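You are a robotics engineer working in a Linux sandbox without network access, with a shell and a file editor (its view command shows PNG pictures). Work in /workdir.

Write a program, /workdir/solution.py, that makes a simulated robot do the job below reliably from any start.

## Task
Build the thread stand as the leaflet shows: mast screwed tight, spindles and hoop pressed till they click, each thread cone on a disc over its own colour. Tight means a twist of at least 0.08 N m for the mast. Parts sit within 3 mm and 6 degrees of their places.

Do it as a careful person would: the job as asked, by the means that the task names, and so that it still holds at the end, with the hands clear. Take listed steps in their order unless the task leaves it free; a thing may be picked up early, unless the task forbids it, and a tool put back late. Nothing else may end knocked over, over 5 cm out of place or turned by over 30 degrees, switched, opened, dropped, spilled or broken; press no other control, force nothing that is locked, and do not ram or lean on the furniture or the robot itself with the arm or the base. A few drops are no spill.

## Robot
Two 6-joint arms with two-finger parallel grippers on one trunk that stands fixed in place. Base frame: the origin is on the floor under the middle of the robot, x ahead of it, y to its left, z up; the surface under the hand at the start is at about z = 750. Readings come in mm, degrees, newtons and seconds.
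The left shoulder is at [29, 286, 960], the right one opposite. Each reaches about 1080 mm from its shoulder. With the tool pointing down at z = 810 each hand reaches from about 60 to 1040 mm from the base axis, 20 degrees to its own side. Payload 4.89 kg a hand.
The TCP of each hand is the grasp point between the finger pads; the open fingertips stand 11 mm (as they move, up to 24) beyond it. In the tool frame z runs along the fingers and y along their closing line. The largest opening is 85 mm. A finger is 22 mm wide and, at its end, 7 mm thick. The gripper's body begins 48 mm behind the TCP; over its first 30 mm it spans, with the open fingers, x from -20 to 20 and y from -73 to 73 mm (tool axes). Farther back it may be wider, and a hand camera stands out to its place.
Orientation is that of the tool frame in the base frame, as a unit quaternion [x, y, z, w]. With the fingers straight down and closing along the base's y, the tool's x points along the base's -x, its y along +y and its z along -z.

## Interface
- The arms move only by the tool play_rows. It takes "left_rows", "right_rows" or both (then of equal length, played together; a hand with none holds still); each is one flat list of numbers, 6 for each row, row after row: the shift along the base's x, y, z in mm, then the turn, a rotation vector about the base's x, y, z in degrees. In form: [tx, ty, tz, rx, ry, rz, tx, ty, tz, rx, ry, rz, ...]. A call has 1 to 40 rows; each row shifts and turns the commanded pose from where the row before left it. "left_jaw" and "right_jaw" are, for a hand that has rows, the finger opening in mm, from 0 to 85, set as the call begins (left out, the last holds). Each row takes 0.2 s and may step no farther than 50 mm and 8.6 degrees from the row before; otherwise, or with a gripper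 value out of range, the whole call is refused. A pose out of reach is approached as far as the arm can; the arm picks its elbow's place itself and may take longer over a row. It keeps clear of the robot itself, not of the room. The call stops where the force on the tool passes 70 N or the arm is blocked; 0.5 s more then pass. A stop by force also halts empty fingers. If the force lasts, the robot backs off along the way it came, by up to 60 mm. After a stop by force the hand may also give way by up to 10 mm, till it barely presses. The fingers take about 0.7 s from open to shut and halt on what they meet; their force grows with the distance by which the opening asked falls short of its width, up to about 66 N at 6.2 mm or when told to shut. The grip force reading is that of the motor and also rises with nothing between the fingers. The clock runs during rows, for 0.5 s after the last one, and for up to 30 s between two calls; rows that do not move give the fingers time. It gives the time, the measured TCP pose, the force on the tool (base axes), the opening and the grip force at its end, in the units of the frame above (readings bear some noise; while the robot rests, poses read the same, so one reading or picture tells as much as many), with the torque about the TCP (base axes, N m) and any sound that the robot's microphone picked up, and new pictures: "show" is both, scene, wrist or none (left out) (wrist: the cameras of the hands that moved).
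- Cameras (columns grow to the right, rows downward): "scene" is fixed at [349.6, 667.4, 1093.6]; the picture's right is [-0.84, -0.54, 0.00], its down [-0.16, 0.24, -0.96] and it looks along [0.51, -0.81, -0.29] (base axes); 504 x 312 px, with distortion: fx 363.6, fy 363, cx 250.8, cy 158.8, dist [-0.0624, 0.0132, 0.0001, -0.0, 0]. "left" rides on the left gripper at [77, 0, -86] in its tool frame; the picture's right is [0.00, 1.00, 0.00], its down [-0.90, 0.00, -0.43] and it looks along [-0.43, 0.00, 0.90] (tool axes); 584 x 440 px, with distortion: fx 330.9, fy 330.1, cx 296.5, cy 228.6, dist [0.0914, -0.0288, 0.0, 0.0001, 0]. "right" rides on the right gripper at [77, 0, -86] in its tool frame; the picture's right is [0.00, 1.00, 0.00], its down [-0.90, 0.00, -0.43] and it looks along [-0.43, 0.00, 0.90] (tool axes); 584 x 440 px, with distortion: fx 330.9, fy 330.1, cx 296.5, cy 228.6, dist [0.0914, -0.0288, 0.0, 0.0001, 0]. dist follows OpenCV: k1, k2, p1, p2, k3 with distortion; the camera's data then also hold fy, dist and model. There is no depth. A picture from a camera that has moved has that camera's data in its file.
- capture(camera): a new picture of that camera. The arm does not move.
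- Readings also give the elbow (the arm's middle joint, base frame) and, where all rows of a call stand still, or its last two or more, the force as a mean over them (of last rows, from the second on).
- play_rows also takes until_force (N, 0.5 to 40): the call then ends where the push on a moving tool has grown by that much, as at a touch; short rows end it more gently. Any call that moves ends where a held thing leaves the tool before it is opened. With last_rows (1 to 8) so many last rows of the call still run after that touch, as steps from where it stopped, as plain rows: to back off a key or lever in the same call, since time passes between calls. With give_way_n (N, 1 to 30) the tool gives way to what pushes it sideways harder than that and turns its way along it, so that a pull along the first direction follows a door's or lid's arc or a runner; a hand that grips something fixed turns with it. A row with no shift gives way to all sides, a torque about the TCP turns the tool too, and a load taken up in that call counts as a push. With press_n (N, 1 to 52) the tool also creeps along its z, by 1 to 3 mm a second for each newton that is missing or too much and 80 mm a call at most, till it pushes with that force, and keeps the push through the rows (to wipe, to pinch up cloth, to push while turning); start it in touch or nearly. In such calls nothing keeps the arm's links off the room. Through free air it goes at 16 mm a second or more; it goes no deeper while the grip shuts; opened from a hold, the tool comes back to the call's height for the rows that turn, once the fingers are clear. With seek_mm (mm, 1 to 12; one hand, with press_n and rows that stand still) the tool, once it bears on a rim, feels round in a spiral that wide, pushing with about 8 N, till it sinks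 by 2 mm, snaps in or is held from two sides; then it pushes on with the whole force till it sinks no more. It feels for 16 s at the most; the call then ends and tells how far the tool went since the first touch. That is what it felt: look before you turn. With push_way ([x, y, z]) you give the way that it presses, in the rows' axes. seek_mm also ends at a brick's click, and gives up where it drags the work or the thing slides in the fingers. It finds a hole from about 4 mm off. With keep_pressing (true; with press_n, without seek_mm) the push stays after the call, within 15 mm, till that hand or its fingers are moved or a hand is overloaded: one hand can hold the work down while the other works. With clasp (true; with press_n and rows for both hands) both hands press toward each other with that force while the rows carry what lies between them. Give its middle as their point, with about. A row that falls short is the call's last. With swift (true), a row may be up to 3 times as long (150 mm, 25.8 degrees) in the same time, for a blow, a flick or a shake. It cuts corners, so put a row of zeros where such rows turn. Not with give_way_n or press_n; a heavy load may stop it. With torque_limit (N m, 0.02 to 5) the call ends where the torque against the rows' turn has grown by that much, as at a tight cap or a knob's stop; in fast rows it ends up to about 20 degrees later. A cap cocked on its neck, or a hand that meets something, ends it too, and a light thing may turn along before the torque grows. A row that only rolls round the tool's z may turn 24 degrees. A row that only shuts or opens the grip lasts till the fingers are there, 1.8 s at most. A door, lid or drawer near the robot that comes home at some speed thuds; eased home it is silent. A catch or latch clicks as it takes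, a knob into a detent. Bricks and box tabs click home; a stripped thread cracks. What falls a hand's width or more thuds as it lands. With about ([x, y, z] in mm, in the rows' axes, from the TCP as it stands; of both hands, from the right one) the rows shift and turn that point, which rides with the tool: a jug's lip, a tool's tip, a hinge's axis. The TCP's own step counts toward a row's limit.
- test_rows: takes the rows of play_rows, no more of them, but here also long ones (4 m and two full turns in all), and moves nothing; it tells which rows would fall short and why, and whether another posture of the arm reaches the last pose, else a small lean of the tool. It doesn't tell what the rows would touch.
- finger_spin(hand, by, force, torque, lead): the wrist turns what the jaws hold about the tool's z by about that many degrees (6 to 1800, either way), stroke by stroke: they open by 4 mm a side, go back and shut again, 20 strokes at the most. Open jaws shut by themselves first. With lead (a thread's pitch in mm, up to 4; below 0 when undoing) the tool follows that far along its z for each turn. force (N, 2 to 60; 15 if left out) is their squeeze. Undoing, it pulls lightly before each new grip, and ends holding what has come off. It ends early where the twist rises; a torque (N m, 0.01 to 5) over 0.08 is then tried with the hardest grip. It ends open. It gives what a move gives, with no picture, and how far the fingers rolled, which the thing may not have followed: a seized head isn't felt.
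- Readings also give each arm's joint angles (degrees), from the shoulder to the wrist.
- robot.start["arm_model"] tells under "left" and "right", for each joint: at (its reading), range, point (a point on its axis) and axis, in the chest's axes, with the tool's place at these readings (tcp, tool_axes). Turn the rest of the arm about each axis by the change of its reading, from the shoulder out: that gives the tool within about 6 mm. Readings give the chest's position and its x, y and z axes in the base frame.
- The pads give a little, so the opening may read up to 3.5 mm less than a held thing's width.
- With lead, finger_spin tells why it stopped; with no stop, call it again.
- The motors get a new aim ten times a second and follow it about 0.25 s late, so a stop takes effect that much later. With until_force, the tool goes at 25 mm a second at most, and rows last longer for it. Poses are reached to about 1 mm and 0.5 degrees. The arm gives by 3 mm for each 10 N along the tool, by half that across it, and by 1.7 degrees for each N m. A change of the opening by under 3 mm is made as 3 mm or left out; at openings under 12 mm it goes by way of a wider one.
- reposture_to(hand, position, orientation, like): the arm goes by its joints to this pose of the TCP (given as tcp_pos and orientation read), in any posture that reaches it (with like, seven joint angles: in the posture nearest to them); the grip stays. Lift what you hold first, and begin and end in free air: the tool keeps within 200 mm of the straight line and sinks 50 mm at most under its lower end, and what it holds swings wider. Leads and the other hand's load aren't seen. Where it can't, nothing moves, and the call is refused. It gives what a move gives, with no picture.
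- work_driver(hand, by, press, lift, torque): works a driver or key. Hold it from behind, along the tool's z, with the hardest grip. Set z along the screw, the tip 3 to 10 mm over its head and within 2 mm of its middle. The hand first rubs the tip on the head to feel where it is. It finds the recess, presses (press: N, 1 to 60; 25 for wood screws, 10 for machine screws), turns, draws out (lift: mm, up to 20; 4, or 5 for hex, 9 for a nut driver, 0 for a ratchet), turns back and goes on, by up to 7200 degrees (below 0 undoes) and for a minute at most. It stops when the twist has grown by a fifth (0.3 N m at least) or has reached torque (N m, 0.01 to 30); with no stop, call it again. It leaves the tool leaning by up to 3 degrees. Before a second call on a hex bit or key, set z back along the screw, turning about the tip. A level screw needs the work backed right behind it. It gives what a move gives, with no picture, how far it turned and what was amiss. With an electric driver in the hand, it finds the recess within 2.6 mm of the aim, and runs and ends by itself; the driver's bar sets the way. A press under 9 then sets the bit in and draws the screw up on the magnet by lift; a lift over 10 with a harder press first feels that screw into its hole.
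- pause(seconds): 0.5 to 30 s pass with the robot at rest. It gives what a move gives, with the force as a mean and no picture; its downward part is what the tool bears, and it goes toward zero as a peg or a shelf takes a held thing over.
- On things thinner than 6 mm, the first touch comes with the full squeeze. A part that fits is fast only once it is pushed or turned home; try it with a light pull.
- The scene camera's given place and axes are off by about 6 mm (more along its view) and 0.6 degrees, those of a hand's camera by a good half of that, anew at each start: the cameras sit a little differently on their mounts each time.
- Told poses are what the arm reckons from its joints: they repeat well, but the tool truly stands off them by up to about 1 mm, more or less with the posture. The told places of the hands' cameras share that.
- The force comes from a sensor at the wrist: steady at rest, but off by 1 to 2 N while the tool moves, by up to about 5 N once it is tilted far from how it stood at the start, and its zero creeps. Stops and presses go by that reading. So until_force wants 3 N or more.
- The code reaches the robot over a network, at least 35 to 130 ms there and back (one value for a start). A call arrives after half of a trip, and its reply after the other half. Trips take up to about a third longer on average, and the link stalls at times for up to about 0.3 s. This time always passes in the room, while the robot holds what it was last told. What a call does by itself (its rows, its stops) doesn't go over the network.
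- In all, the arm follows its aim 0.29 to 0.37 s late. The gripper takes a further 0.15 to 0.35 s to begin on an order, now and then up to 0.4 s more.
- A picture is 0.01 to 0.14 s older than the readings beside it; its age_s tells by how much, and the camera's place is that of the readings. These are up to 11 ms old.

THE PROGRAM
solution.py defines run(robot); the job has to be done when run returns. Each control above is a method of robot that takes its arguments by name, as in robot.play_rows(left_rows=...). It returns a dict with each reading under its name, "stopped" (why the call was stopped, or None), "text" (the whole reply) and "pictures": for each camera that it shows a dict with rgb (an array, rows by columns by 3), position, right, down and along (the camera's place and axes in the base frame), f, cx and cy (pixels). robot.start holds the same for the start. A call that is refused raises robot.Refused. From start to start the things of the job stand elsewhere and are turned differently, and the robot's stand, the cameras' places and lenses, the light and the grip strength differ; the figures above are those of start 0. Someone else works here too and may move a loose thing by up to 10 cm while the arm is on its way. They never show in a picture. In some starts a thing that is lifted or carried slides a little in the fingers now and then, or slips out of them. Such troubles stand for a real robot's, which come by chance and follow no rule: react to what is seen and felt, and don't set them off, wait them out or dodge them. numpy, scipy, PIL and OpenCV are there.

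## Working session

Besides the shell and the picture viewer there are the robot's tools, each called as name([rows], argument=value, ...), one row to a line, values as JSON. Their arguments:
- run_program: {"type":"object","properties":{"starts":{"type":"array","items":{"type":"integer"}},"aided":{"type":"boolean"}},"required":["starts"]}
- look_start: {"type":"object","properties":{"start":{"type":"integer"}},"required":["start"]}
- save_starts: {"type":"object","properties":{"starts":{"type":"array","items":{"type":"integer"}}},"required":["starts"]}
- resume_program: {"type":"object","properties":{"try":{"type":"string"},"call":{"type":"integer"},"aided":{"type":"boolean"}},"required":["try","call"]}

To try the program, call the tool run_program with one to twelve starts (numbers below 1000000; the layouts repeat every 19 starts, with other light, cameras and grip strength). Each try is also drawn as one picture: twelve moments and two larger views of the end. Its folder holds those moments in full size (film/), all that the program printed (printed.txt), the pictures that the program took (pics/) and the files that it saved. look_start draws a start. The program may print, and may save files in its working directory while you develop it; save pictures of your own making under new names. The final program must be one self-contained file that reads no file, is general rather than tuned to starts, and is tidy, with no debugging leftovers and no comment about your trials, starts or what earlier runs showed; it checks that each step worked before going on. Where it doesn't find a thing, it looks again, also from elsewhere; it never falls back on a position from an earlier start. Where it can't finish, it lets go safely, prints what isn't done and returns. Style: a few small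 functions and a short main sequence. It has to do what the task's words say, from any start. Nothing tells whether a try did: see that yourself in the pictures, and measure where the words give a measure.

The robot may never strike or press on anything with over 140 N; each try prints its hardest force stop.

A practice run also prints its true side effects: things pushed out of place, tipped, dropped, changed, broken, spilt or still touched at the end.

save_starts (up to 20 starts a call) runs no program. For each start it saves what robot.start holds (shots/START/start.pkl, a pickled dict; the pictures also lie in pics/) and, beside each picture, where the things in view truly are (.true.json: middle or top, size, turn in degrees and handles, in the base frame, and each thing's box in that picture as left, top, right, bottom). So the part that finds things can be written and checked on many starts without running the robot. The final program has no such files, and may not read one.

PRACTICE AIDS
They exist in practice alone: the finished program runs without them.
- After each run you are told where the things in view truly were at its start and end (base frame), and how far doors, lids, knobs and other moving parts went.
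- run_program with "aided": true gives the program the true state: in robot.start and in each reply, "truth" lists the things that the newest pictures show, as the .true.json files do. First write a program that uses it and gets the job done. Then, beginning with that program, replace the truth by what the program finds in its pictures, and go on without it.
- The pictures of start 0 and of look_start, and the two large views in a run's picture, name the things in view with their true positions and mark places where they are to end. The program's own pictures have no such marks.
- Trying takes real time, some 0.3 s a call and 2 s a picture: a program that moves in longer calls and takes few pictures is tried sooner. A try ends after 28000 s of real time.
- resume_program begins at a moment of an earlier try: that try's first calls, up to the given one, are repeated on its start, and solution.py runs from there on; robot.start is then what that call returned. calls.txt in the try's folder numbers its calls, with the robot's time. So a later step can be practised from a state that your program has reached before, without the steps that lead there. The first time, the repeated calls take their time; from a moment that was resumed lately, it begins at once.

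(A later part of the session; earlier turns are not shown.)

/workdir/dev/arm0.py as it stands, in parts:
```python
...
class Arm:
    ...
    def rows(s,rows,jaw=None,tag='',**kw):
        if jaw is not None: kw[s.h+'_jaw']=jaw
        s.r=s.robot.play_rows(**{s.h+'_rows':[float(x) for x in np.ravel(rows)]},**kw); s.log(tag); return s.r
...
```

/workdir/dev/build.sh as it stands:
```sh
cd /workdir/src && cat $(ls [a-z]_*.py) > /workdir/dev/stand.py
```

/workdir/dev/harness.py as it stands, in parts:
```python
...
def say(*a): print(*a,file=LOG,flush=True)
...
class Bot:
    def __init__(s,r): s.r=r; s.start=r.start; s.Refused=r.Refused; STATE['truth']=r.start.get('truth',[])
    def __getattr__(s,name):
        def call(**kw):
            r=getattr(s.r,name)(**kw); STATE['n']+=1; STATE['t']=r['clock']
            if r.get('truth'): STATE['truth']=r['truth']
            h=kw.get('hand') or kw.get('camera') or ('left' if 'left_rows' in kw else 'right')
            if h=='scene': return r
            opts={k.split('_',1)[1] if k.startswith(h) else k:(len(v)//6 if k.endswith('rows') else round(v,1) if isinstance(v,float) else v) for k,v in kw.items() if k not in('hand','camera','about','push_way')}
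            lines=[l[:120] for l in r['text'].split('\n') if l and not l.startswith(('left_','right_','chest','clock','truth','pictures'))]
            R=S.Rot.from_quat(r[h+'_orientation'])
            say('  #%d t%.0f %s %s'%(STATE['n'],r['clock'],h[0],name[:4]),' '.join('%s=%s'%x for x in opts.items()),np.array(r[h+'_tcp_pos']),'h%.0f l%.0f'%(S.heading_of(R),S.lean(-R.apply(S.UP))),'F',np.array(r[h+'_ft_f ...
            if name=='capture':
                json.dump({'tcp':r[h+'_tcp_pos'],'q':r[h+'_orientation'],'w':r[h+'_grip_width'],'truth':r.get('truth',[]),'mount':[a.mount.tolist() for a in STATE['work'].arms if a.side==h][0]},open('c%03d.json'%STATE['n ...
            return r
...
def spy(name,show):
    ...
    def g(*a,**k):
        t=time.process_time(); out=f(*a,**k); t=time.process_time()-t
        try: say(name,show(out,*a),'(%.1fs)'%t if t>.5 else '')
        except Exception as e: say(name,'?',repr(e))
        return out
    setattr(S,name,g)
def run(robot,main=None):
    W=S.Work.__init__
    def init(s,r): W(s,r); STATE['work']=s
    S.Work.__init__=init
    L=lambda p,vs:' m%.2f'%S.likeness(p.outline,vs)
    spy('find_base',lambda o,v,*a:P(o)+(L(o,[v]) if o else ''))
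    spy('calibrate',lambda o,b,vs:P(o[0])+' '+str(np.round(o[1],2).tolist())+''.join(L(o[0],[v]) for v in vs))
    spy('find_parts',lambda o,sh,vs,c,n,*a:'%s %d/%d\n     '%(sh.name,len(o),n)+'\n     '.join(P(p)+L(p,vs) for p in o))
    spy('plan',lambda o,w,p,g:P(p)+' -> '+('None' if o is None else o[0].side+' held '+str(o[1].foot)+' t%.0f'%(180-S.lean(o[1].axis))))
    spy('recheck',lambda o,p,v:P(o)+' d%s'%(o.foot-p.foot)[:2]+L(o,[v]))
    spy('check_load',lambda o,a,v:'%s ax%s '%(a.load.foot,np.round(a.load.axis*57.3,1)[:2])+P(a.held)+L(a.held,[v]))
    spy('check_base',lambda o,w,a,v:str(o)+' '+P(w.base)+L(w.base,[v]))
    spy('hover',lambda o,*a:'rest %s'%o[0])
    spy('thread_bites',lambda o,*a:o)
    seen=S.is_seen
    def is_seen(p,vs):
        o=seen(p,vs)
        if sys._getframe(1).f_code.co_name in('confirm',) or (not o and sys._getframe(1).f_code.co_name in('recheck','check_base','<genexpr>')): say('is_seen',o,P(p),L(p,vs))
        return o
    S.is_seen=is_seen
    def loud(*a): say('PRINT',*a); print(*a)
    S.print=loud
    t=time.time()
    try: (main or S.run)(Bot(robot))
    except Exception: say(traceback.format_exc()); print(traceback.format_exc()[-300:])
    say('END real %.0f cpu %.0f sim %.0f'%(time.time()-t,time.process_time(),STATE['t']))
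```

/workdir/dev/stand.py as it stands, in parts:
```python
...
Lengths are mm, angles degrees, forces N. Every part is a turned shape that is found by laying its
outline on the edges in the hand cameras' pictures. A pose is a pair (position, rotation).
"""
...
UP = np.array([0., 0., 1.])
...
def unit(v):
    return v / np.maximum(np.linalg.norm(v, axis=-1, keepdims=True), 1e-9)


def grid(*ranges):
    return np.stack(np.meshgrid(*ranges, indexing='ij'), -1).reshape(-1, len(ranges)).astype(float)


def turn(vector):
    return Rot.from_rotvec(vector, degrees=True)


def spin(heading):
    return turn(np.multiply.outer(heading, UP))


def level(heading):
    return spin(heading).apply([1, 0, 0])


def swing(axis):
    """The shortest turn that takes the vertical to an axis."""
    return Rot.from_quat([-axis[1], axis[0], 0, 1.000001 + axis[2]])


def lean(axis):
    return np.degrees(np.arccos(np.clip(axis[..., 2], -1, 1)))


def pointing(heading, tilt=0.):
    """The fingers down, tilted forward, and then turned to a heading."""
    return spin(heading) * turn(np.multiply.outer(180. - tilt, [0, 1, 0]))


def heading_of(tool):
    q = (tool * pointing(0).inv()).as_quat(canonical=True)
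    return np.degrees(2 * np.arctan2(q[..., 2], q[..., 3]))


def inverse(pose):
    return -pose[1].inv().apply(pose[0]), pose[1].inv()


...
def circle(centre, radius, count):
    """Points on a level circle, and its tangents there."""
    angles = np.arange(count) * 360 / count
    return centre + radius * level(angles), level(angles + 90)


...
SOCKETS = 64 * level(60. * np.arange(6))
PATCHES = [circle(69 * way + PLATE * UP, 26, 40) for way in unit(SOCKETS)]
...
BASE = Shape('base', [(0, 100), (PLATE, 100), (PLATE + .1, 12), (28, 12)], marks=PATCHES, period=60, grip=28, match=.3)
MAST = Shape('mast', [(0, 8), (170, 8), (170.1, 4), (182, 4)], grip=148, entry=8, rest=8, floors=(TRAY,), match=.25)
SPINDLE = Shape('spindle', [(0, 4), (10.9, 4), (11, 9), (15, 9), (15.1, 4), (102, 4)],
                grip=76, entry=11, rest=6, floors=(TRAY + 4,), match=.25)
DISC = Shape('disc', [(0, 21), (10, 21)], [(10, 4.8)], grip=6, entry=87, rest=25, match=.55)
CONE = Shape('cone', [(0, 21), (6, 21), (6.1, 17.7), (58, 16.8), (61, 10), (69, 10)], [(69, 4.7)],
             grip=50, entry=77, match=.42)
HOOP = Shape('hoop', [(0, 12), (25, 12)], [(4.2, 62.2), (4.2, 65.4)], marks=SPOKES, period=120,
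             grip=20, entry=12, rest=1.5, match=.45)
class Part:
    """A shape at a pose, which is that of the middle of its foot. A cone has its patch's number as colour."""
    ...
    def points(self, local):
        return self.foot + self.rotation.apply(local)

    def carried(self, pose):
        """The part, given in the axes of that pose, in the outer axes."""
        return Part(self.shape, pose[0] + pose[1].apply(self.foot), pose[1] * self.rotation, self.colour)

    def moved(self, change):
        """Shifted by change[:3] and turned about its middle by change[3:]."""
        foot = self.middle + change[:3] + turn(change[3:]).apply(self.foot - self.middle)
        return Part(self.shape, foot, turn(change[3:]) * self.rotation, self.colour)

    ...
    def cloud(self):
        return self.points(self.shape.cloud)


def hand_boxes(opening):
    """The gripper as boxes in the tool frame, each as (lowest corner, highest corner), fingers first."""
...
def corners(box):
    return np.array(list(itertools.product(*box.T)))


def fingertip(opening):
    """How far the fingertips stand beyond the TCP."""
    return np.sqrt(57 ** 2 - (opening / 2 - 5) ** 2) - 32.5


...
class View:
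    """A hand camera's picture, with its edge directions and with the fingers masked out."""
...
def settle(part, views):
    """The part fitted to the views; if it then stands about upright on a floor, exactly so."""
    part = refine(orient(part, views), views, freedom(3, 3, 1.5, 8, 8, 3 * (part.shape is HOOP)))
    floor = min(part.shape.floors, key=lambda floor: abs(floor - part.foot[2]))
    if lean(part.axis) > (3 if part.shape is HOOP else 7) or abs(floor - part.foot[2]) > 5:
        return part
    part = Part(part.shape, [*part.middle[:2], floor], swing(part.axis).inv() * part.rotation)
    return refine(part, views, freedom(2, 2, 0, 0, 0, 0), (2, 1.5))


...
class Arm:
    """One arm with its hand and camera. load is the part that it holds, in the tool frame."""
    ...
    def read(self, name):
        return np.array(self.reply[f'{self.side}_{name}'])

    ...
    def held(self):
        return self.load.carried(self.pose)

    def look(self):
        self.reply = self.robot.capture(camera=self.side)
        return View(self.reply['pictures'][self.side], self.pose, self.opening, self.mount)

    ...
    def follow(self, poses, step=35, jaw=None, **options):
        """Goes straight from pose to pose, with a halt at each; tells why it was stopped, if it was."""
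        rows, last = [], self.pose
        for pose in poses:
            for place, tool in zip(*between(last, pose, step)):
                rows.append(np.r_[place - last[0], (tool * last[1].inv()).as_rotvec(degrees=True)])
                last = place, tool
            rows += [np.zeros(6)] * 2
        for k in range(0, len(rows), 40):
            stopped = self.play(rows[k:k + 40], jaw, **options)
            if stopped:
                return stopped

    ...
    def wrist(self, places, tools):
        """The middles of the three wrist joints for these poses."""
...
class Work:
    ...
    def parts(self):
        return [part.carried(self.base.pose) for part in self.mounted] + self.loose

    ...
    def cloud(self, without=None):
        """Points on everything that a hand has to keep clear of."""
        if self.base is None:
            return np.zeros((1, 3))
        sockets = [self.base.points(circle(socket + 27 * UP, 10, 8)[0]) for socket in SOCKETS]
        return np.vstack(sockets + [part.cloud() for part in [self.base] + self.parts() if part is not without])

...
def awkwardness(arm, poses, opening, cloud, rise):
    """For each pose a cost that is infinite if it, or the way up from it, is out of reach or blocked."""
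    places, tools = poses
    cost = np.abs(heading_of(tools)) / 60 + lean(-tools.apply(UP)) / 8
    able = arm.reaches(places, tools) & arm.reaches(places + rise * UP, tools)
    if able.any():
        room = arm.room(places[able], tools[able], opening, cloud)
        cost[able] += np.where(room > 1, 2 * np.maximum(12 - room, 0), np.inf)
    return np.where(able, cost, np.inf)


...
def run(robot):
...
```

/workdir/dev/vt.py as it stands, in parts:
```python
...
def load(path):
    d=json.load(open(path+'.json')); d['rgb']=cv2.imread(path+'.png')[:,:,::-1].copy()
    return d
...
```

```bash
cd /workdir/src && python3 - <<'E'
s=open('e_arm.py').read()
s=s.replace('''        self.reply = self.robot.capture(camera=self.side)
        return View(self.reply['pictures'][self.side], self.pose, self.opening, self.mount)''','''        picture = self.robot.capture(camera=self.side)['pictures'][self.side]
        return View(picture, self.pose, self.opening, self.mount)''')
open('e_arm.py','w').write(s)
s=open('../dev/harness.py').read()
s=s.replace('''r=getattr(s.r,name)(**kw); STATE['n']+=1; STATE['t']=r['clock']''','''r=out=getattr(s.r,name)(**kw); STATE['n']+=1
            if name=='capture': r={**STATE['last'],**r,'text':''}
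            STATE['t']=r['clock']; STATE['last']=r''')
s=s.replace('''            return r
        return call''','''            return out
        return call''')
s=s.replace("STATE['truth']=r.start.get('truth',[])","STATE['truth']=r.start.get('truth',[]); STATE['last']=r.start")
s=s.replace("            say('  #%d t%.0f %s %s'","            if name!='capture': say('  #%d t%.0f %s %s'").replace("            if name=='capture':\n                json","            if name=='capture':\n                say('  #%d picture'%STATE['n']); json")
open('../dev/harness.py','w').write(s)
E
cat > /workdir/dev/mock.py <<'E'
"""dev only: a kinematic stand-in for the robot, to catch plain errors offline. usage: mock.py layout [drop-at-nth-carry] [seed]"""
import sys,os,json,pickle,glob; sys.path.insert(0,'/workdir/dev')
lay=int(sys.argv[1]); DROP=int(sys.argv[2]) if len(sys.argv)>2 else -1; SEED=int(sys.argv[3]) if len(sys.argv)>3 else 0
os.makedirs('/workdir/tmp/m%d_%d_%d'%(lay,DROP,SEED),exist_ok=True); os.chdir('/workdir/tmp/m%d_%d_%d'%(lay,DROP,SEED))
import numpy as np, cv2, harness; cv2.setNumThreads(1)
from stand import *
rng=np.random.default_rng(SEED)
NAMES=['green','cream','red','blue','purple','yellow']; COL=[(45,110,55),(200,190,165),(165,40,40),(35,80,165),(100,45,135),(190,160,35)]
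class Mock:
    class Refused(Exception): pass
    def __init__(s):
        st=pickle.load(open('/workdir/shots/%d/start.pkl'%lay,'rb')); T={}
        for f in glob.glob('/workdir/shots/%d/pics/*.true.json'%lay):
            d=json.load(open(f)); d=d if isinstance(d,list) else [v for v in d.values() if isinstance(v,list)][0]
            for t in d: T[t['name'],tuple(t['centre'])]=t
        s.parts=[]
        for t in T.values():
            c=np.array(t['centre'])
            if 'base' in t['name']: s.base=Part(BASE,[*c[:2],750],spin(t['yaw']))
            elif 'spindle' in t['name']: s.parts+=[Part(SPINDLE,[c[0]+d,c[1],762]) for d in (0,55)]
            else:
                sh=DISC if 'disc' in t['name'] else CONE; ax=UP
                if t['tilt']: ax=turn(t['tilt']*level((185. if t['tilt']>80 else 170. if sh is CONE or c[1]>250 else 0.)+(180 if t['tilt']>80 else 0))).apply(UP)
                s.parts.append(Part(sh,c-ax*sh.height/2,swing(ax),None if sh is DISC else NAMES.index(t['name'].split()[0])))
        m=np.mean([p.foot for p in s.parts if p.shape is SPINDLE],0); l=np.median([p.foot for p in s.parts if p.shape in(DISC,CONE)],0)
        s.parts+=[Part(MAST,[m[0]+92.5,m[1],758]),Part(HOOP,[m[0]-150+rng.uniform(-20,20),m[1]+rng.uniform(-80,85),758],spin(rng.uniform(0,120)))]
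        s.trays=[(m[0]-200,m[0]+125,m[1]-95,m[1]+95),(l[0]-150,l[0]+150,l[1]-100,l[1]+100)]
        s.p={h:np.array(st[h+'_tcp_pos'],float) for h in('left','right')}; s.R={h:Rot.from_quat(st[h+'_orientation']) for h in s.p}; s.w={h:85. for h in s.p}; s.ask=dict(s.w)
        s.held={h:None for h in s.p}; s.t=0; s.on=[]; s.carries=0; s.st=st; s.minroom=99
        s.start={**st,**s.reply()}; s.arm={h:Arm(s,h) for h in s.p}
    def all(s): return s.parts+[p.carried(s.base.pose) for p in s.on]+[p.carried((s.p[h],s.R[h])) for h,p in s.held.items() if p and p.shape is not BASE]
    def reply(s,stopped=None,text=''):
        r={'clock':s.t,'stopped':stopped,'text':text+('stopped: '+stopped if stopped else '')}
        for h in s.p: r.update({h+'_tcp_pos':s.p[h].round(1).tolist(),h+'_orientation':s.R[h].as_quat().tolist(),h+'_ft_force':[0,0,0],h+'_moment':[0,0,0],h+'_grip_width':s.w[h],h+'_finger_force':50. if s.held[h] else 0})
        return r
    def seat(s,p):
        l=p.carried(inverse(s.base.pose)); z={MAST:36,HOOP:199.5,SPINDLE:22,DISC:31,CONE:41}.get(p.shape)
        for c in ([np.zeros(3)] if p.shape in(MAST,HOOP) else SOCKETS):
            if np.hypot(*(l.foot-c)[:2])<2.5 and lean(l.axis)<8: return Part(p.shape,c+z*UP,spin(heading_of(l.rotation*pointing(0))),p.colour)
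    def floor(s,p):
        return 764.5 if np.hypot(*(p.middle-s.base.foot)[:2])<100 else 758 if any(a<p.middle[0]<b and c<p.middle[1]<d for a,b,c,d in s.trays) else 750
    def jaw(s,h,w):
        pose=s.p[h],s.R[h]; s.ask[h]=w
        if s.held[h] and w>s.w[h]:
            p=s.held[h].carried(pose); s.held[h]=None
            if p.shape is BASE: s.base=Part(BASE,[*p.foot[:2],750],spin(heading_of(p.rotation*pointing(0))))
            elif s.seat(p): s.on.append(s.seat(p))
            else: s.parts.append(p.moved(np.r_[0,0,s.floor(p)-p.cloud()[:,2].min(),0,0,0]) if p.shape is not SPINDLE or lean(p.axis)>20 else p); harness.say('MOCK set down',harness.P(p))
        elif not s.held[h] and w<s.w[h]:
            for p in s.parts+[s.base]:
                l=p.carried(inverse(pose)); q=l.points(np.outer(np.arange(15 if p is s.base else 0,p.shape.height+.1),UP))
                ok=(np.abs(q[:,0])<11)&(np.abs(q[:,1])<s.w[h]/2)&(q[:,2]<fingertip(p.shape.width))&(q[:,2]>-12)
                if ok.sum()>2 and w<p.shape.width<s.w[h]:
                    s.held[h]=l.moved(np.r_[0,-q[ok,1].mean(),0,0,0,0]); s.w[h]=float(p.shape.width)
                    if p is not s.base: s.parts.remove(p); s.carries+=1; s.dropat=rng.uniform(1,6)+s.t if s.carries==DROP else 1e9
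                    return
        if not s.held[h]: s.w[h]=w
    def play_rows(s,until_force=None,press_n=None,about=None,push_way=None,torque_limit=None,**kw):
        h='left' if 'left_rows' in kw else 'right'; rows=np.reshape(kw[h+'_rows'],(-1,6))
        if len(rows)>40 or np.linalg.norm(rows[:,:3],axis=1).max()>50 or np.linalg.norm(rows[:,3:],axis=1).max()>8.6: raise s.Refused('rows')
        if h+'_jaw' in kw: s.jaw(h,kw[h+'_jaw'])
        s.t+=.5
        if press_n: return s.reply(text='heard: snap' if press_n>25 else '')
        a=None if about is None else s.R[h].inv().apply(about)
        for r in rows:
            s.t+=.2; R=turn(r[3:])*s.R[h]; p=s.p[h]+r[:3]
            if a is not None: p=p+s.R[h].apply(a)-R.apply(a)
            st=np.linalg.norm(s.arm[h].wrist(p,R)[0]-s.arm[h].shoulder)
            if st>815: return s.reply('out of reach')
            c=s.held[h] and s.held[h].carried((p,R))
            if c and c.shape is not BASE and until_force:
                low=(s.seat(c).foot[2]+750-c.foot[2]) if s.seat(c) else s.floor(c)-c.cloud()[:,2].min()
                if r[2]<0 and low>0: s.p[h]=p+low*UP; return s.reply('touch')
                if r[2]>0 and c.shape is MAST and s.seat(c): return s.reply('touch')
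            s.p[h],s.R[h]=p,R
            if c and c.shape is BASE: s.base=c
            if c and c.shape is not BASE and s.t>s.dropat and not s.seat(c):
                s.held[h]=None; s.w[h]=s.ask[h]; ax=UP if c.shape in(DISC,HOOP) else level(rng.uniform(0,360))
                q=Part(c.shape,c.middle-ax*c.shape.height/2+[*rng.normal(0,25,2),0],swing(ax),c.colour); q=q.moved(np.r_[0,0,s.floor(q)-q.cloud()[:,2].min(),0,0,0]); s.parts.append(q)
                harness.say('MOCK dropped',harness.P(q),q.axis); return s.reply('the held thing left the tool')
            cl=np.vstack([x.cloud() for x in s.parts+[q.carried(s.base.pose) for q in s.on]])
            room=s.arm[h].room(p[None],Rot.concatenate([R]),s.w[h],cl)[0]
            if room<1.5 and s.w[h]>0: harness.say('MOCK room',room)
        return s.reply()
    def finger_spin(s,hand,**kw):
        s.on=[p if p.shape is not MAST else Part(MAST,28*UP) for p in s.on]; s.w[hand]=24.; return s.reply('the twist at the wrist rose to the torque asked for')
    def capture(s,camera):
        h=camera; R=s.R[h]; al=unit(np.array([-.43,0,.903])); ax=R.apply([[0,1,0],np.cross(al,[0,1,0]),al]); eye=s.p[h]+R.apply([77,0,-86])
        im=np.zeros((880,1168,3),np.uint8); im[:]=(125,120,140)
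        def poly(P,c):
            q=(P-eye)@ax.T
            if q[:,2].min()>10: cv2.fillConvexPoly(im,cv2.convexHull(np.int32(((q[:,:2]/q[:,2:]*331+[292,220]+.5)*2-.5)*16)),c,cv2.LINE_8,4)
        for a,b,c,d in s.trays:
            for x,y in grid(np.linspace(a,b,6)[:-1],np.linspace(c,d,6)[:-1]): poly(grid([x,x+(b-a)/5],[y,y+(d-c)/5],[758]),(160,125,80))
        def solid(p,cols):
            pr=p.shape.profile; segs=list(enumerate(zip(pr,pr[1:]))); hh=(eye-p.foot)@p.axis
            for k,((z0,r0),(z1,r1)) in sorted(segs,key=lambda e:-abs((e[1][0][0]+e[1][1][0])/2-hh)):
                if z1-z0<.5: continue
                A,B=(p.points(circle(z*UP,r,48)[0]) for z,r in((z0,r0),(z1,r1))); c=np.array(cols[min(k,len(cols)-1)],float)
                poly(np.vstack([A,B]),(c*.8).tolist()); poly(B if hh>z1 else A if hh<z0 else A[:1],c.tolist())
                if p.shape is BASE and k==0:
                    for (P,_),c in zip(PATCHES,COL): poly(p.points(P),c)
            if p.shape in(DISC,CONE) and hh>p.shape.height: poly(p.points(circle(p.shape.height*UP,4.7,24)[0]),(10,10,10))
        solid(s.base,[(60,66,72),0,(150,150,150)])
        for p in sorted(s.all(),key=lambda p:(p.shape is not DISC,-np.linalg.norm(p.middle-eye))):
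            if p.shape is HOOP:
                I,O=(p.points(circle(4.2*UP,r,48)[0]) for r in(62.2,65.4))
                for k in range(48): poly(np.array([I[k],I[k-1],O[k],O[k-1]]),(190,190,190))
                for a in(0.,120.,240.): poly(p.points(spin(a).apply(grid([10,63],[-1.8,1.8],[4.2]))),(190,190,190))
            solid(p,{DISC:[(45,45,48)],HOOP:[(45,45,48)],CONE:[(200,200,200),0,COL[p.colour or 0],COL[p.colour or 0],(200,200,200)]}.get(p.shape,[(115,110,105)]))
        for b in hand_boxes(s.w[h])[:8]: poly(s.p[h]+R.apply(corners(b)),(30,30,30))
        im=np.clip(cv2.resize(im,(584,440),interpolation=cv2.INTER_AREA)+rng.normal(0,2,(440,584,3)),0,255).astype(np.uint8)
        if os.environ.get('PICS'): cv2.imwrite('%03d.png'%(harness.STATE['n']+1),im[:,:,::-1])
        return {'pictures':{h:dict(rgb=im,position=eye+ax.T@[1,-2,4],right=ax[0],down=ax[1],along=ax[2],f=331,fy=331,cx=292,cy=220,dist=np.zeros(5))}}
m=Mock(); n=len(m.parts); harness.run(m)
ok=len(m.on)==20 and all(np.linalg.norm(p.foot[:2]-SOCKETS[p.colour][:2])<1 for p in m.on if p.shape is CONE)
print('layout',lay,DROP,SEED,'parts',n,'mounted',len(m.on),'OK' if ok else 'FAIL','sim %.0f'%m.t,'tight',sum('MOCK room' in l for l in open('log.txt')))
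E
sh /workdir/dev/build.sh; cd /workdir; head -c 400 shots/0/pics/000_left.true.json; export OMP_NUM_THREADS=1 OPENBLAS_NUM_THREADS=1; time python3 dev/mock.py 0; grep -v "^  #" tmp/m0_-1_0/log.txt | cut -c1-170 | head -60
```

```text
{"time_s": 0.0, "things": [{"name": "thread stand base", "centre": [826.0, -34.0, 768.0], "size": [200.0, 200.0, 36.0], "yaw": -79.0, "tilt": 0, "foot_top_z": [750.0, 786.0], "box": [89, 275, 229, 385]}, {"name": "cone disc", "centre": [650.0, 268.0, 763.0], "size": [42.0, 42.0, 10.0], "yaw": -90.0, "tilt": 0, "foot_top_z": [758.0, 768.0], "box": [352, 217, 385, 249]}, {"name": "purple thread conelayout 0 -1 0 parts 20 mounted 20 OK sim 682 tight 9
find_base base[825.5 -32.9 746.4] l0 h-19 m0.97 (0.5s)
calibrate base[826.0 -34.0 750.2] l0 h-19 [-1.01, 2.28, -3.66, -0.03, -0.01, 0.02] m0.97 m0.97 m0.98 m0.97 
find_base base[825.6 -33.0 746.4] l0 h-19 m0.97 (0.5s)
calibrate base[825.9 -34.0 750.1] l0 h-19 [-1.0, 2.3, -3.61, -0.05, 0.01, -0.04] m0.97 m0.97 m0.96 m0.98 
find_parts disc 6/6
     disc[722.0 200.0 758.0] l0 h-0 m0.94
     disc[650.1 200.1 758.0] l0 h0 m0.94
     disc[650.2 268.0 758.0] l0 h-0 m0.94
     disc[722.0 132.2 758.0] l0 h0 m0.93
     disc[712.1 276.9 758.0] l0 h-0 m0.93
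     disc[635.1 126.2 758.0] l0 h-0 m0.93 (2.3s)
find_parts cone 6/6
     cone2[804.7 199.9 758.0] l0 h0 m0.88
     cone3[876.5 199.9 758.0] l0 h0 m0.85
     cone5[876.5 132.0 758.0] l0 h0 m0.85
     cone0[804.7 132.1 758.0] l0 h0 m0.84
     cone4[804.8 267.8 758.0] l0 h0 m0.84
     cone1[859.7 282.7 758.0] l0 h0 m0.78 (3.8s)
find_parts mast 1/1
     mast[ 884.8 -250.0  758.0] l0 h0 m0.83 (1.7s)
find_parts spindle 6/6
     spindle[ 765.0 -200.1  762.0] l0 h0 m0.83
     spindle[ 765.0 -299.9  762.0] l0 h0 m0.82
     spindle[ 820.0 -200.0  762.0] l0 h-0 m0.82
     spindle[ 819.9 -250.0  762.0] l0 h0 m0.81
     spindle[ 764.9 -250.0  762.0] l0 h-0 m0.81
     spindle[ 820.0 -299.9  762.0] l0 h0 m0.81 (3.1s)
find_parts hoop 1/1
     hoop[ 648.2 -285.5  758.0] l0 h5 m0.94 (2.5s)
check_base True base[826.1 -33.8 749.9] l0 h-19 m0.97 
find_base base[718.3 -34.0 750.5] l0 h-19 m0.97 
plan mast[ 884.8 -250.0  758.0] l0 h0 -> right held [  0.0  -0.0 160.4] t0 
recheck mast[ 885.0 -250.0  758.0] l0 h0 d[ 0.3 -0.0] m0.83 
recheck mast[ 885.0 -250.0  758.0] l0 h0 d[-0.0  0.0] m0.92 
check_load [  0.4   0.0 160.1] ax[0.0 0.0] mast[718.0 -34.0 806.8] l0 h1 m0.82 
check_base True base[718.8 -34.0 750.0] l0 h-19 m0.97 
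hover rest [719.2 -34.0 946.0] 
thread_bites True 
plan spindle[ 764.9 -250.0  762.0] l0 h-0 -> right held [ 0.0  0.0 88.5] t0 
recheck spindle[ 765.0 -250.0  762.0] l0 h-0 d[ 0.0 -0.0] m0.91 
recheck spindle[ 765.0 -249.9  762.0] l0 h-0 d[0.0 0.1] m0.83 
check_load [-0.1 -0.0 88.1] ax[ 0.1 -0.0] spindle[779.2 -54.9 797.3] l0 h-19 m0.74 
check_base True base[718.8 -33.9 749.9] l0 h-19 m0.93 
hover rest [779.5 -54.6 860.0] 
plan spindle[ 765.0 -200.1  762.0] l0 h0 -> right held [ 0.0  0.0 88.5] t0 
recheck spindle[ 764.9 -200.0  762.0] l0 h0 d[-0.0  0.1] m0.84 
recheck spindle[ 765.1 -200.0  762.0] l0 h0 d[0.1 0.0] m0.90 
check_load [-0.0 -0.0 88.3] ax[0.1 0.0] spindle[767.0   8.1 797.1] l0 h-9 m0.77 
check_base True base[718.8 -34.0 749.9] l0 h-19 m0.92 
hover rest [767.2   8.0 860.2] 
plan spindle[ 765.0 -299.9  762.0] l0 h0 -> right held [ 0.0 -0.0 88.5] t0 
recheck spindle[ 765.0 -300.0  762.0] l0 h0 d[-0.0 -0.1] m0.81 
recheck spindle[ 765.1 -300.0  762.0] l0 h0 d[0.1 0.0] m0.88 
check_load [-0.0 -0.0 88.3] ax[ 0.1 -0.0] spindle[706.6  28.9 797.1] l0 h-39 m0.76 
check_base True base[718.8 -34.1 749.8] l0 h-19 m0.91 
hover rest [706.7  28.7 860.0] (0.6s)
plan spindle[ 819.9 -250.0  762.0] l0 h0 -> right held [ 0.0  0.0 88.5] t0 
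recheck spindle[ 820.0 -250.0  762.0] l0 h0 d[ 0.1 -0.0] m0.91 
recheck spindle[ 820.0 -249.9  762.0] l0 h0 d[0.0 0.1] m0.92 
check_load [-0.1  0.0 88.3] ax[ 0.1 -0.0] spindle[658.3 -13.4 797.0] l0 h-29 m0.77 
real	0m43.576s
user	0m42.708s
sys	0m0.775s
```

```bash
cd /workdir; grep -A1 -B1 "MOCK room" tmp/m0_-1_0/log.txt | cut -c1-150 | head -30
```

```text
  #191 t331 l play rows=3 [779.2 -54.9 896.2] h-77 l0 F [0 0 0] Mz 0 w 42.0 50.0 
MOCK room 0.3314323425292969
MOCK room 0.3314323425292969
MOCK room 0.3314323425292969
  #192 t335 l play until_force=5 rows=18 [779.1 -54.8 826.3] h-77 l0 F [0 0 0] Mz 0 w 42.0 50.0 
MOCK room 0.3314323425292969
MOCK room 0.3314323425292969
MOCK room 0.3314323425292969
MOCK room 0.3314323425292969
MOCK room 0.3314323425292969
MOCK room 0.3314323425292969
  #193 t337 l play rows=6 jaw=58.0 [779.1 -54.8 826.3] h-77 l0 F [0 0 0] Mz 0 w 58.0 0 
```

run_program(starts=[19,22,25], aided=true)

```text
start 19: the program ran to its end; ended at 1690 s after 668 calls; force stops 0; side effects: none; picture: runs/012_start19/film.png
truly, at the start (base frame, mm): thread stand base middle [826.0, -34.0, 768.0], turned -79.0 degrees; cone disc middle [650.0, 268.0, 763.0], turned -90.0 degrees; purple thread cone middle [877.0, 200.0, 792.0], turned -90.0 degrees; cone disc middle [650.0, 200.0, 763.0], turned -90.0 degrees; yellow thread cone middle [805.0, 268.0, 792.0], turned -90.0 degrees; cone disc middle [635.0, 126.0, 763.0], turned 176.0 degrees; green thread cone middle [877.0, 132.0, 792.0], turned -90.0 degrees; cone disc middle [712.0, 277.0, 763.0], turned -155.0 degrees; cream thread cone middle [805.0, 132.0, 792.0], turned -90.0 degrees; cone disc middle [722.0, 200.0, 763.0], turned -90.0 degrees; red thread cone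 middle [860.0, 283.0, 792.0], turned 86.0 degrees; cone disc middle [722.0, 132.0, 763.0], turned -90.0 degrees; blue thread cone middle [805.0, 200.0, 792.0], turned -90.0 degrees; spindle middle [765.0, -200.0, 813.0], turned -90.0 degrees; spindle middle [765.0, -250.0, 813.0], turned -90.0 degrees; spindle middle [765.0, -300.0, 813.0], turned -90.0 degrees
truly, at the end (base frame, mm): thread stand base middle [726.0, -30.0, 768.0], turned -75.0 degrees; cone disc middle [650.0, 268.0, 763.0], turned -90.0 degrees; purple thread cone middle [877.0, 200.0, 792.0], turned -90.0 degrees; cone disc middle [650.0, 200.0, 763.0], turned -90.0 degrees; yellow thread cone middle [805.0, 268.0, 792.0], turned -90.0 degrees; cone disc middle [635.0, 126.0, 763.0], turned 176.0 degrees; green thread cone middle [877.0, 132.0, 792.0], turned -90.0 degrees; cone disc middle [712.0, 277.0, 763.0], turned -155.0 degrees; cream thread cone middle [805.0, 132.0, 792.0], turned -90.0 degrees; cone disc middle [722.0, 200.0, 763.0], turned -90.0 degrees; red thread cone middle [860.0, 283.0, 792.0], turned 86.0 degrees; cone disc middle [722.0, 132.0, 763.0], turned -90.0 degrees; blue thread cone middle [805.0, 200.0, 792.0], turned -90.0 degrees; spindle middle [765.0, -201.0, 813.0], turned -90.0 degrees; spindle middle [765.0, -251.0, 813.0], turned -90.0 degrees; spindle middle [765.0, -301.0, 813.0], turned -90.0 degrees
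Trying again: the mast does not go on.
Trying again: the mast does not go on.
Trying again: the mast does not go on.
Trying again: the mast does not go on.
Trying again: the mast does not go on.
Trying again: the mast does not go on.
(robot))
         ~~~~~~~~~~~~~~~^^^^^^^^^^^^
  File "/workdir/dev/stand.py", line 965, in run
    mount_next(work, todo)
    ~~~~~~~~~~^^^^^^^^^^^^
  File "/workdir/dev/stand.py", line 953, in mount_next
    raise Trouble(f'no {shape.name} could be mounted')
stand.Trouble: no mast could be mounted

start 22: the program ran to its end; ended at 1421 s after 579 calls; force stops 0; side effects: none; picture: runs/012_start22/film.png
truly, at the start (base frame, mm): thread stand base middle [814.0, -95.0, 768.0], turned -92.0 degrees; cone disc middle [650.0, 218.0, 763.0], turned -90.0 degrees; purple thread cone middle [877.0, 150.0, 792.0], turned -90.0 degrees; cone disc middle [633.0, 153.0, 763.0], turned -110.0 degrees; yellow thread cone middle [800.0, 249.0, 792.0], turned -14.0 degrees; cone disc middle [650.0, 82.0, 763.0], turned -90.0 degrees; green thread cone middle [877.0, 82.0, 792.0], turned -90.0 degrees; cone disc middle [722.0, 218.0, 763.0], turned -90.0 degrees; cream thread cone middle [805.0, 82.0, 792.0], turned -90.0 degrees; cone disc middle [722.0, 150.0, 763.0], turned -90.0 degrees; red thread cone middle [877.0, 218.0, 792.0], turned -90.0 degrees; cone disc middle [740.0, 88.0, 763.0], turned 64.0 degrees; blue thread cone middle [818.0, 189.0, 792.0], turned -5.0 degrees; spindle middle [765.0, -250.0, 813.0], turned -90.0 degrees; spindle middle [765.0, -300.0, 813.0], turned -90.0 degrees; spindle middle [765.0, -350.0, 813.0], turned -90.0 degrees
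truly, at the end (base frame, mm): thread stand base middle [677.0, -90.0, 768.0], turned -93.0 degrees; cone disc middle [650.0, 218.0, 763.0], turned -90.0 degrees; purple thread cone middle [877.0, 150.0, 792.0], turned -90.0 degrees; cone disc middle [633.0, 153.0, 763.0], turned -110.0 degrees; yellow thread cone middle [800.0, 249.0, 792.0], turned -14.0 degrees; cone disc middle [650.0, 82.0, 763.0], turned -90.0 degrees; green thread cone middle [877.0, 82.0, 792.0], turned -90.0 degrees; cone disc middle [722.0, 218.0, 763.0], turned -90.0 degrees; cream thread cone middle [805.0, 82.0, 792.0], turned -90.0 degrees; cone disc middle [722.0, 150.0, 763.0], turned -90.0 degrees; red thread cone middle [877.0, 218.0, 792.0], turned -90.0 degrees; cone disc middle [740.0, 88.0, 763.0], turned 64.0 degrees; blue thread cone middle [818.0, 189.0, 792.0], turned -5.0 degrees; spindle middle [765.0, -250.0, 813.0], turned -90.0 degrees; spindle middle [765.0, -300.0, 813.0], turned -90.0 degrees; spindle middle [765.0, -350.0, 813.0], turned -90.0 degrees
Trying again: the mast slipped out of the fingers.
Trying again: the mast does not go on.
Trying again: the mast does not go on.
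Trying again: the mast does not go on.
Trying again: the mast does not go on.
Trying again: the mast does not go on.
(robot))
         ~~~~~~~~~~~~~~~^^^^^^^^^^^^
  File "/workdir/dev/stand.py", line 965, in run
    mount_next(work, todo)
    ~~~~~~~~~~^^^^^^^^^^^^
  File "/workdir/dev/stand.py", line 953, in mount_next
    raise Trouble(f'no {shape.name} could be mounted')
stand.Trouble: no mast could be mounted

start 25: the program ran to its end; ended at 185 s after 75 calls; force stops 0; side effects: none; picture: runs/012_start25/film.png
truly, at the start (base frame, mm): thread stand base middle [827.0, 61.0, 768.0], turned -86.0 degrees; cone disc middle [650.0, 368.0, 763.0], turned -90.0 degrees; purple thread cone middle [877.0, 300.0, 792.0], turned -90.0 degrees; cone disc middle [650.0, 300.0, 763.0], turned -90.0 degrees; yellow thread cone middle [788.0, 365.0, 792.0], turned -116.0 degrees; cone disc middle [650.0, 232.0, 763.0], turned -90.0 degrees; green thread cone middle [877.0, 232.0, 792.0], turned -90.0 degrees; cone disc middle [722.0, 368.0, 763.0], turned -90.0 degrees; cream thread cone middle [805.0, 232.0, 792.0], turned -90.0 degrees; cone disc middle [722.0, 300.0, 763.0], turned -90.0 degrees; red thread cone middle [877.0, 368.0, 792.0], turned -90.0 degrees; cone disc middle [722.0, 232.0, 763.0], turned -90.0 degrees; blue thread cone middle [800.0, 288.0, 792.0], turned -96.0 degrees; spindle middle [764.0, -101.0, 813.0], turned -89.0 degrees; spindle middle [765.0, -151.0, 813.0], turned -89.0 degrees; spindle middle [766.0, -201.0, 813.0], turned -89.0 degrees
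truly, at the end (base frame, mm): thread stand base middle [705.0, 56.0, 768.0], turned -87.0 degrees; cone disc middle [650.0, 368.0, 763.0], turned -90.0 degrees; purple thread cone middle [877.0, 300.0, 792.0], turned -90.0 degrees; cone disc middle [650.0, 300.0, 763.0], turned -90.0 degrees; yellow thread cone middle [788.0, 365.0, 792.0], turned -116.0 degrees; cone disc middle [650.0, 232.0, 763.0], turned -90.0 degrees; green thread cone middle [877.0, 232.0, 792.0], turned -90.0 degrees; cone disc middle [722.0, 368.0, 763.0], turned -90.0 degrees; cream thread cone middle [805.0, 232.0, 792.0], turned -90.0 degrees; cone disc middle [722.0, 300.0, 763.0], turned -90.0 degrees; red thread cone middle [877.0, 368.0, 792.0], turned -90.0 degrees; cone disc middle [722.0, 232.0, 763.0], turned -90.0 degrees; blue thread cone middle [800.0, 288.0, 792.0], turned -96.0 degrees; spindle middle [764.0, -101.0, 813.0], turned -89.0 degrees; spindle middle [765.0, -151.0, 813.0], turned -89.0 degrees; spindle middle [766.0, -201.0, 813.0], turned -89.0 degrees
Trying again: the mast slipped out of the fingers.
Trying again: the mast is not where it was.
Trying again: there is no way to take the mast.
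se []), jaw=jaw)
    ~~~~~~~~~^^^^^^^^^^^^^^^^^^^^^^^^^^^^^^^^^^^^^^^^^^^^^^^^^^^^^^^^^^^^^^^^^^^^^^^^^^^^^^^
  File "/workdir/dev/stand.py", line 522, in move
    raise Trouble(f'the {self.side} hand did not get to its place: {stopped}')
stand.Trouble: the right hand did not get to its place: None
```

```bash
cd /workdir; wc -l src/*; head -95 runs/012_start19/log.txt | cut -c1-215 | grep -v "play rows=.*jaw=85\|picture"
```

```text
   63 src/a_head.py
  127 src/b_parts.py
  124 src/c_see.py
  129 src/d_find.py
  155 src/e_arm.py
  369 src/f_job.py
  967 total
  #1 t3 l play rows=12 [ 499.6  419.6 1080.0] h-0 l0 F [ 1.0 -0.8 -0.6] Mz 0.0 w 85.3 0.0 ["left joints allow a turn about the tool's z of: [150.0, -190.0]"]
find_base base[827.7 -38.3 747.1] l0 h-19 err[ 1.7 -4.3 -2.9] m0.90 (0.6s)
calibrate base[825.1 -35.1 749.4] l0 h-19 err[-0.9 -1.1 -0.6] [1.7, -1.57, -2.7, 0.03, -0.12, 0.11] m0.92 m0.88 m0.92 m0.85 (0.6s)
  #12 t31 r play rows=20 [ 499.4 -419.7 1080.1] h-0 l0 F [ 0.4 -0.2  0.0] Mz 0.0 w 85.3 0.1 ["right joints allow a turn about the tool's z of: [190.0, -150.0]"]
find_base base[823.6 -35.5 748.5] l0 h-19 err[-2.4 -1.5 -1.5] m0.89 
calibrate base[825.7 -34.3 749.5] l0 h-19 err[-0.3 -0.3 -0.5] [0.69, 2.66, 0.14, -0.07, -0.08, -0.11] m0.93 m0.88 m0.93 m0.90 (0.5s)
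find_parts disc 6/6
     disc[712.1 276.7 758.0] l0 h0 err[ 0.1 -0.3  0.0] m0.88
     disc[650.2 267.7 758.0] l0 h0 err[ 0.2 -0.3  0.0] m0.88
     disc[635.3 125.7 758.0] l0 h0 err[ 0.3 -0.3  0.0] m0.86
     disc[650.2 199.7 758.0] l0 h0 err[ 0.2 -0.3  0.0] m0.86
     disc[722.3 131.6 758.0] l0 h0 err[ 0.3 -0.4  0.0] m0.86
     disc[722.1 199.6 758.0] l0 h0 err[ 0.1 -0.4  0.0] m0.85 (2.4s)
find_parts cone 6/6
     cone2[805.5 199.8 758.0] l0 h0 err[ 0.5 -0.2  0.5] m0.79
     cone3[877.5 199.8 758.0] l0 h0 err[ 0.5 -0.2  0.5] m0.73
     cone0[805.6 131.6 758.0] l0 h0 err[ 0.6 -0.4  0.5] m0.72
     cone4[805.5 268.0 758.0] l0 h-0 err[ 0.5 -0.0  0.5] m0.70
     cone5[877.6 131.6 758.0] l0 h0 err[ 0.6 -0.4  0.5] m0.69
     cone1[860.6 283.0 758.0] l0 h0 err[ 0.6 -0.0  0.5] m0.67 (3.6s)
  #29 t78 l play rows=17 [ 499.5  419.1 1080.9] h0 l0 F [ 0.4 -0.5  0.7] Mz 0.0 w 85.3 0.1 ["left joints allow a turn about the tool's z of: [150.0, -190.0]"]
find_parts mast 1/1
     mast[ 884.7 -251.1  758.0] l0 h0 m0.49 (1.9s)
find_parts spindle 6/6
     spindle[ 765.0 -200.9  762.0] l0 h-0 err[-0.0 -0.9  0.0] m0.56
     spindle[ 819.9 -201.2  762.0] l0 h0 err[54.9 -1.2  0.0] m0.56
     spindle[ 819.7 -251.0  762.0] l0 h0 err[54.7 -1.0  0.0] m0.53
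     spindle[ 764.6 -300.8  762.0] l0 h0 err[-0.4 -0.8  0.0] m0.53
     spindle[ 819.5 -300.9  762.0] l0 h0 err[54.5 -0.9  0.0] m0.49
     spindle[ 764.5 -250.9  762.0] l0 h0 err[-0.5 -0.9  0.0] m0.49 (3.0s)
find_parts hoop 1/1
     hoop[ 660.6 -341.1  758.0] l0 h-29 m0.80 (2.4s)
  #36 t102 r play rows=19 jaw=40.0 [825.8 -34.6 860.5] h60 l0 F [ 0.3 -0.6  0.1] Mz 0.01 w 39.7 0.0 ["right joints allow a turn about the tool's z of: [210.0, -130.0]"]
check_base True base[824.8 -34.7 749.4] l0 h-19 err[-1.2 -0.7 -0.6] m0.88 
  #38 t106 r play until_force=5 rows=18 [825.9 -34.7 790.4] h60 l0 F [ 0.2 -0.5  0.4] Mz 0.02 w 39.7 0.0 ["right joints allow a turn about the tool's z of: [210.0, -130.0]"]
  #39 t109 r play rows=6 jaw=16.0 [825.3 -34.1 790.4] h60 l0 F [-2.2  1.1  1.9] Mz -0.11 w 23.9 41.8 ["right joints allow a turn about the tool's z of: [210.0, -130.0]"]
  #40 t112 r play rows=11 [721.9 -36.5 788.0] h60 l0 F [11.2 -4.2  0.4] Mz 0.0 w 23.5 41.5 ["right joints allow a turn about the tool's z of: [210.0, -130.0]"]
  #41 t115 r play rows=6 jaw=39.5 [721.8 -36.5 788.0] h60 l0 F [ 0.6 -0.3  0.7] Mz -0.01 w 39.3 0.1 ["right joints allow a turn about the tool's z of: [210.0, -130.0]"]
  #42 t117 r play rows=6 [718.1 -34.4 860.0] h60 l0 F [ 0.3  0.3 -1.3] Mz -0.02 w 39.3 0.0 ["right joints allow a turn about the tool's z of: [210.0, -130.0]"]
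find_base base[725.6 -31.5 749.1] l0 h-15 err[-0.4 -1.5 -0.9] m0.88 (0.6s)
plan mast[ 884.7 -251.1  758.0] l0 h0 -> right held [  0.0   0.0 160.4] t0 
  #45 t126 r play rows=17 jaw=32.0 [ 884.4 -250.1  988.4] h1 l0 F [ 0.0 -0.2 -0.1] Mz 0.0 w 31.5 0.1 ["right joints allow a turn about the tool's z of: [170.0, -170.0]"]
recheck mast[ 884.7 -250.7  758.0] l0 h0 d[-0.0  0.4] m0.56 
  #47 t128 r play rows=3 [ 885.2 -250.9  980.4] h1 l0 F [-0.6 -0.3  0.8] Mz 0.0 w 31.5 0.0 ["right joints allow a turn about the tool's z of: [170.0, -170.0]"]
  #48 t132 r play until_force=5 rows=16 [ 885.0 -250.9  919.0] h1 l0 F [ 0.2 -0.1  0.8] Mz 0.0 w 31.5 0.0 ["right joints allow a turn about the tool's z of: [170.0, -170.0]"]
recheck mast[ 884.2 -250.6  758.0] l0 h0 d[-0.5  0.1] m0.56 
  #50 t135 r play rows=6 jaw=8.0 [ 885.0 -250.9  919.2] h2 l0 F [-0.1 -0.1  0.8] Mz 0.01 w 16.0 31.1 ["right joints allow a turn about the tool's z of: [170.0, -170.0]"]
  #51 t136 r play rows=5 [ 885.0 -250.8  968.9] h2 l0 F [ 0.2 -0.5 -1.1] Mz -0.01 w 16.0 30.8 ["right joints allow a turn about the tool's z of: [170.0, -170.0]"]
  #52 t141 r play rows=17 [726.4 -32.4 966.2] h-4 l0 F [ 0.2 -0.6  0.2] Mz 0.01 w 16.0 30.5 ["right joints allow a turn about the tool's z of: [150.0, -200.0]"]
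check_load [  0.0  -0.3 185.4] ax[ 0.5 -0.0] mast[726.0 -32.3 780.8] l0 h-5 m0.41 
check_base True base[725.5 -31.1 749.0] l0 h-15 err[-0.5 -1.1 -1.0] m0.88 
hover rest [727.1 -30.9 970.4] 
  #54 t142 r play rows=3 [726.4 -30.8 976.4] h-4 l1 F [ 0.4 -0.5 -1.3] Mz -0.02 w 16.0 31.0 ["right joints allow a turn about the tool's z of: [150.0, -200.0]"]
  #55 t144 r play rows=3 [728.1 -31.3 975.7] h-4 l1 F [ 0.7 -0.2 -1.0] Mz -0.01 w 16.0 30.8 ["right joints allow a turn about the tool's z of: [150.0, -200.0]"]
  #56 t146 r play until_force=5 rows=5 [726.7 -30.9 966.7] h-4 l1 F [ 0.1 -0.5 -0.4] Mz 0.0 w 16.0 30.8 ["right joints allow a turn about the tool's z of: [150.0, -200.0]"]
  #57 t150 r play rows=18 [725.1 -32.8 965.5] h-124 l1 F [-0.3 -0.5 -1.6] Mz -0.01 w 16.0 30.9 ["right joints allow a turn about the tool's z of: [30.0, -320.0]"]
  #58 t152 r play until_force=9 rows=7 [724.8 -33.3 973.0] h-124 l1 F [ 0.4 -0.5 -1.3] Mz -0.02 w 16.0 30.3 ["right joints allow a turn about the tool's z of: [30.0, -320.0]"]
```

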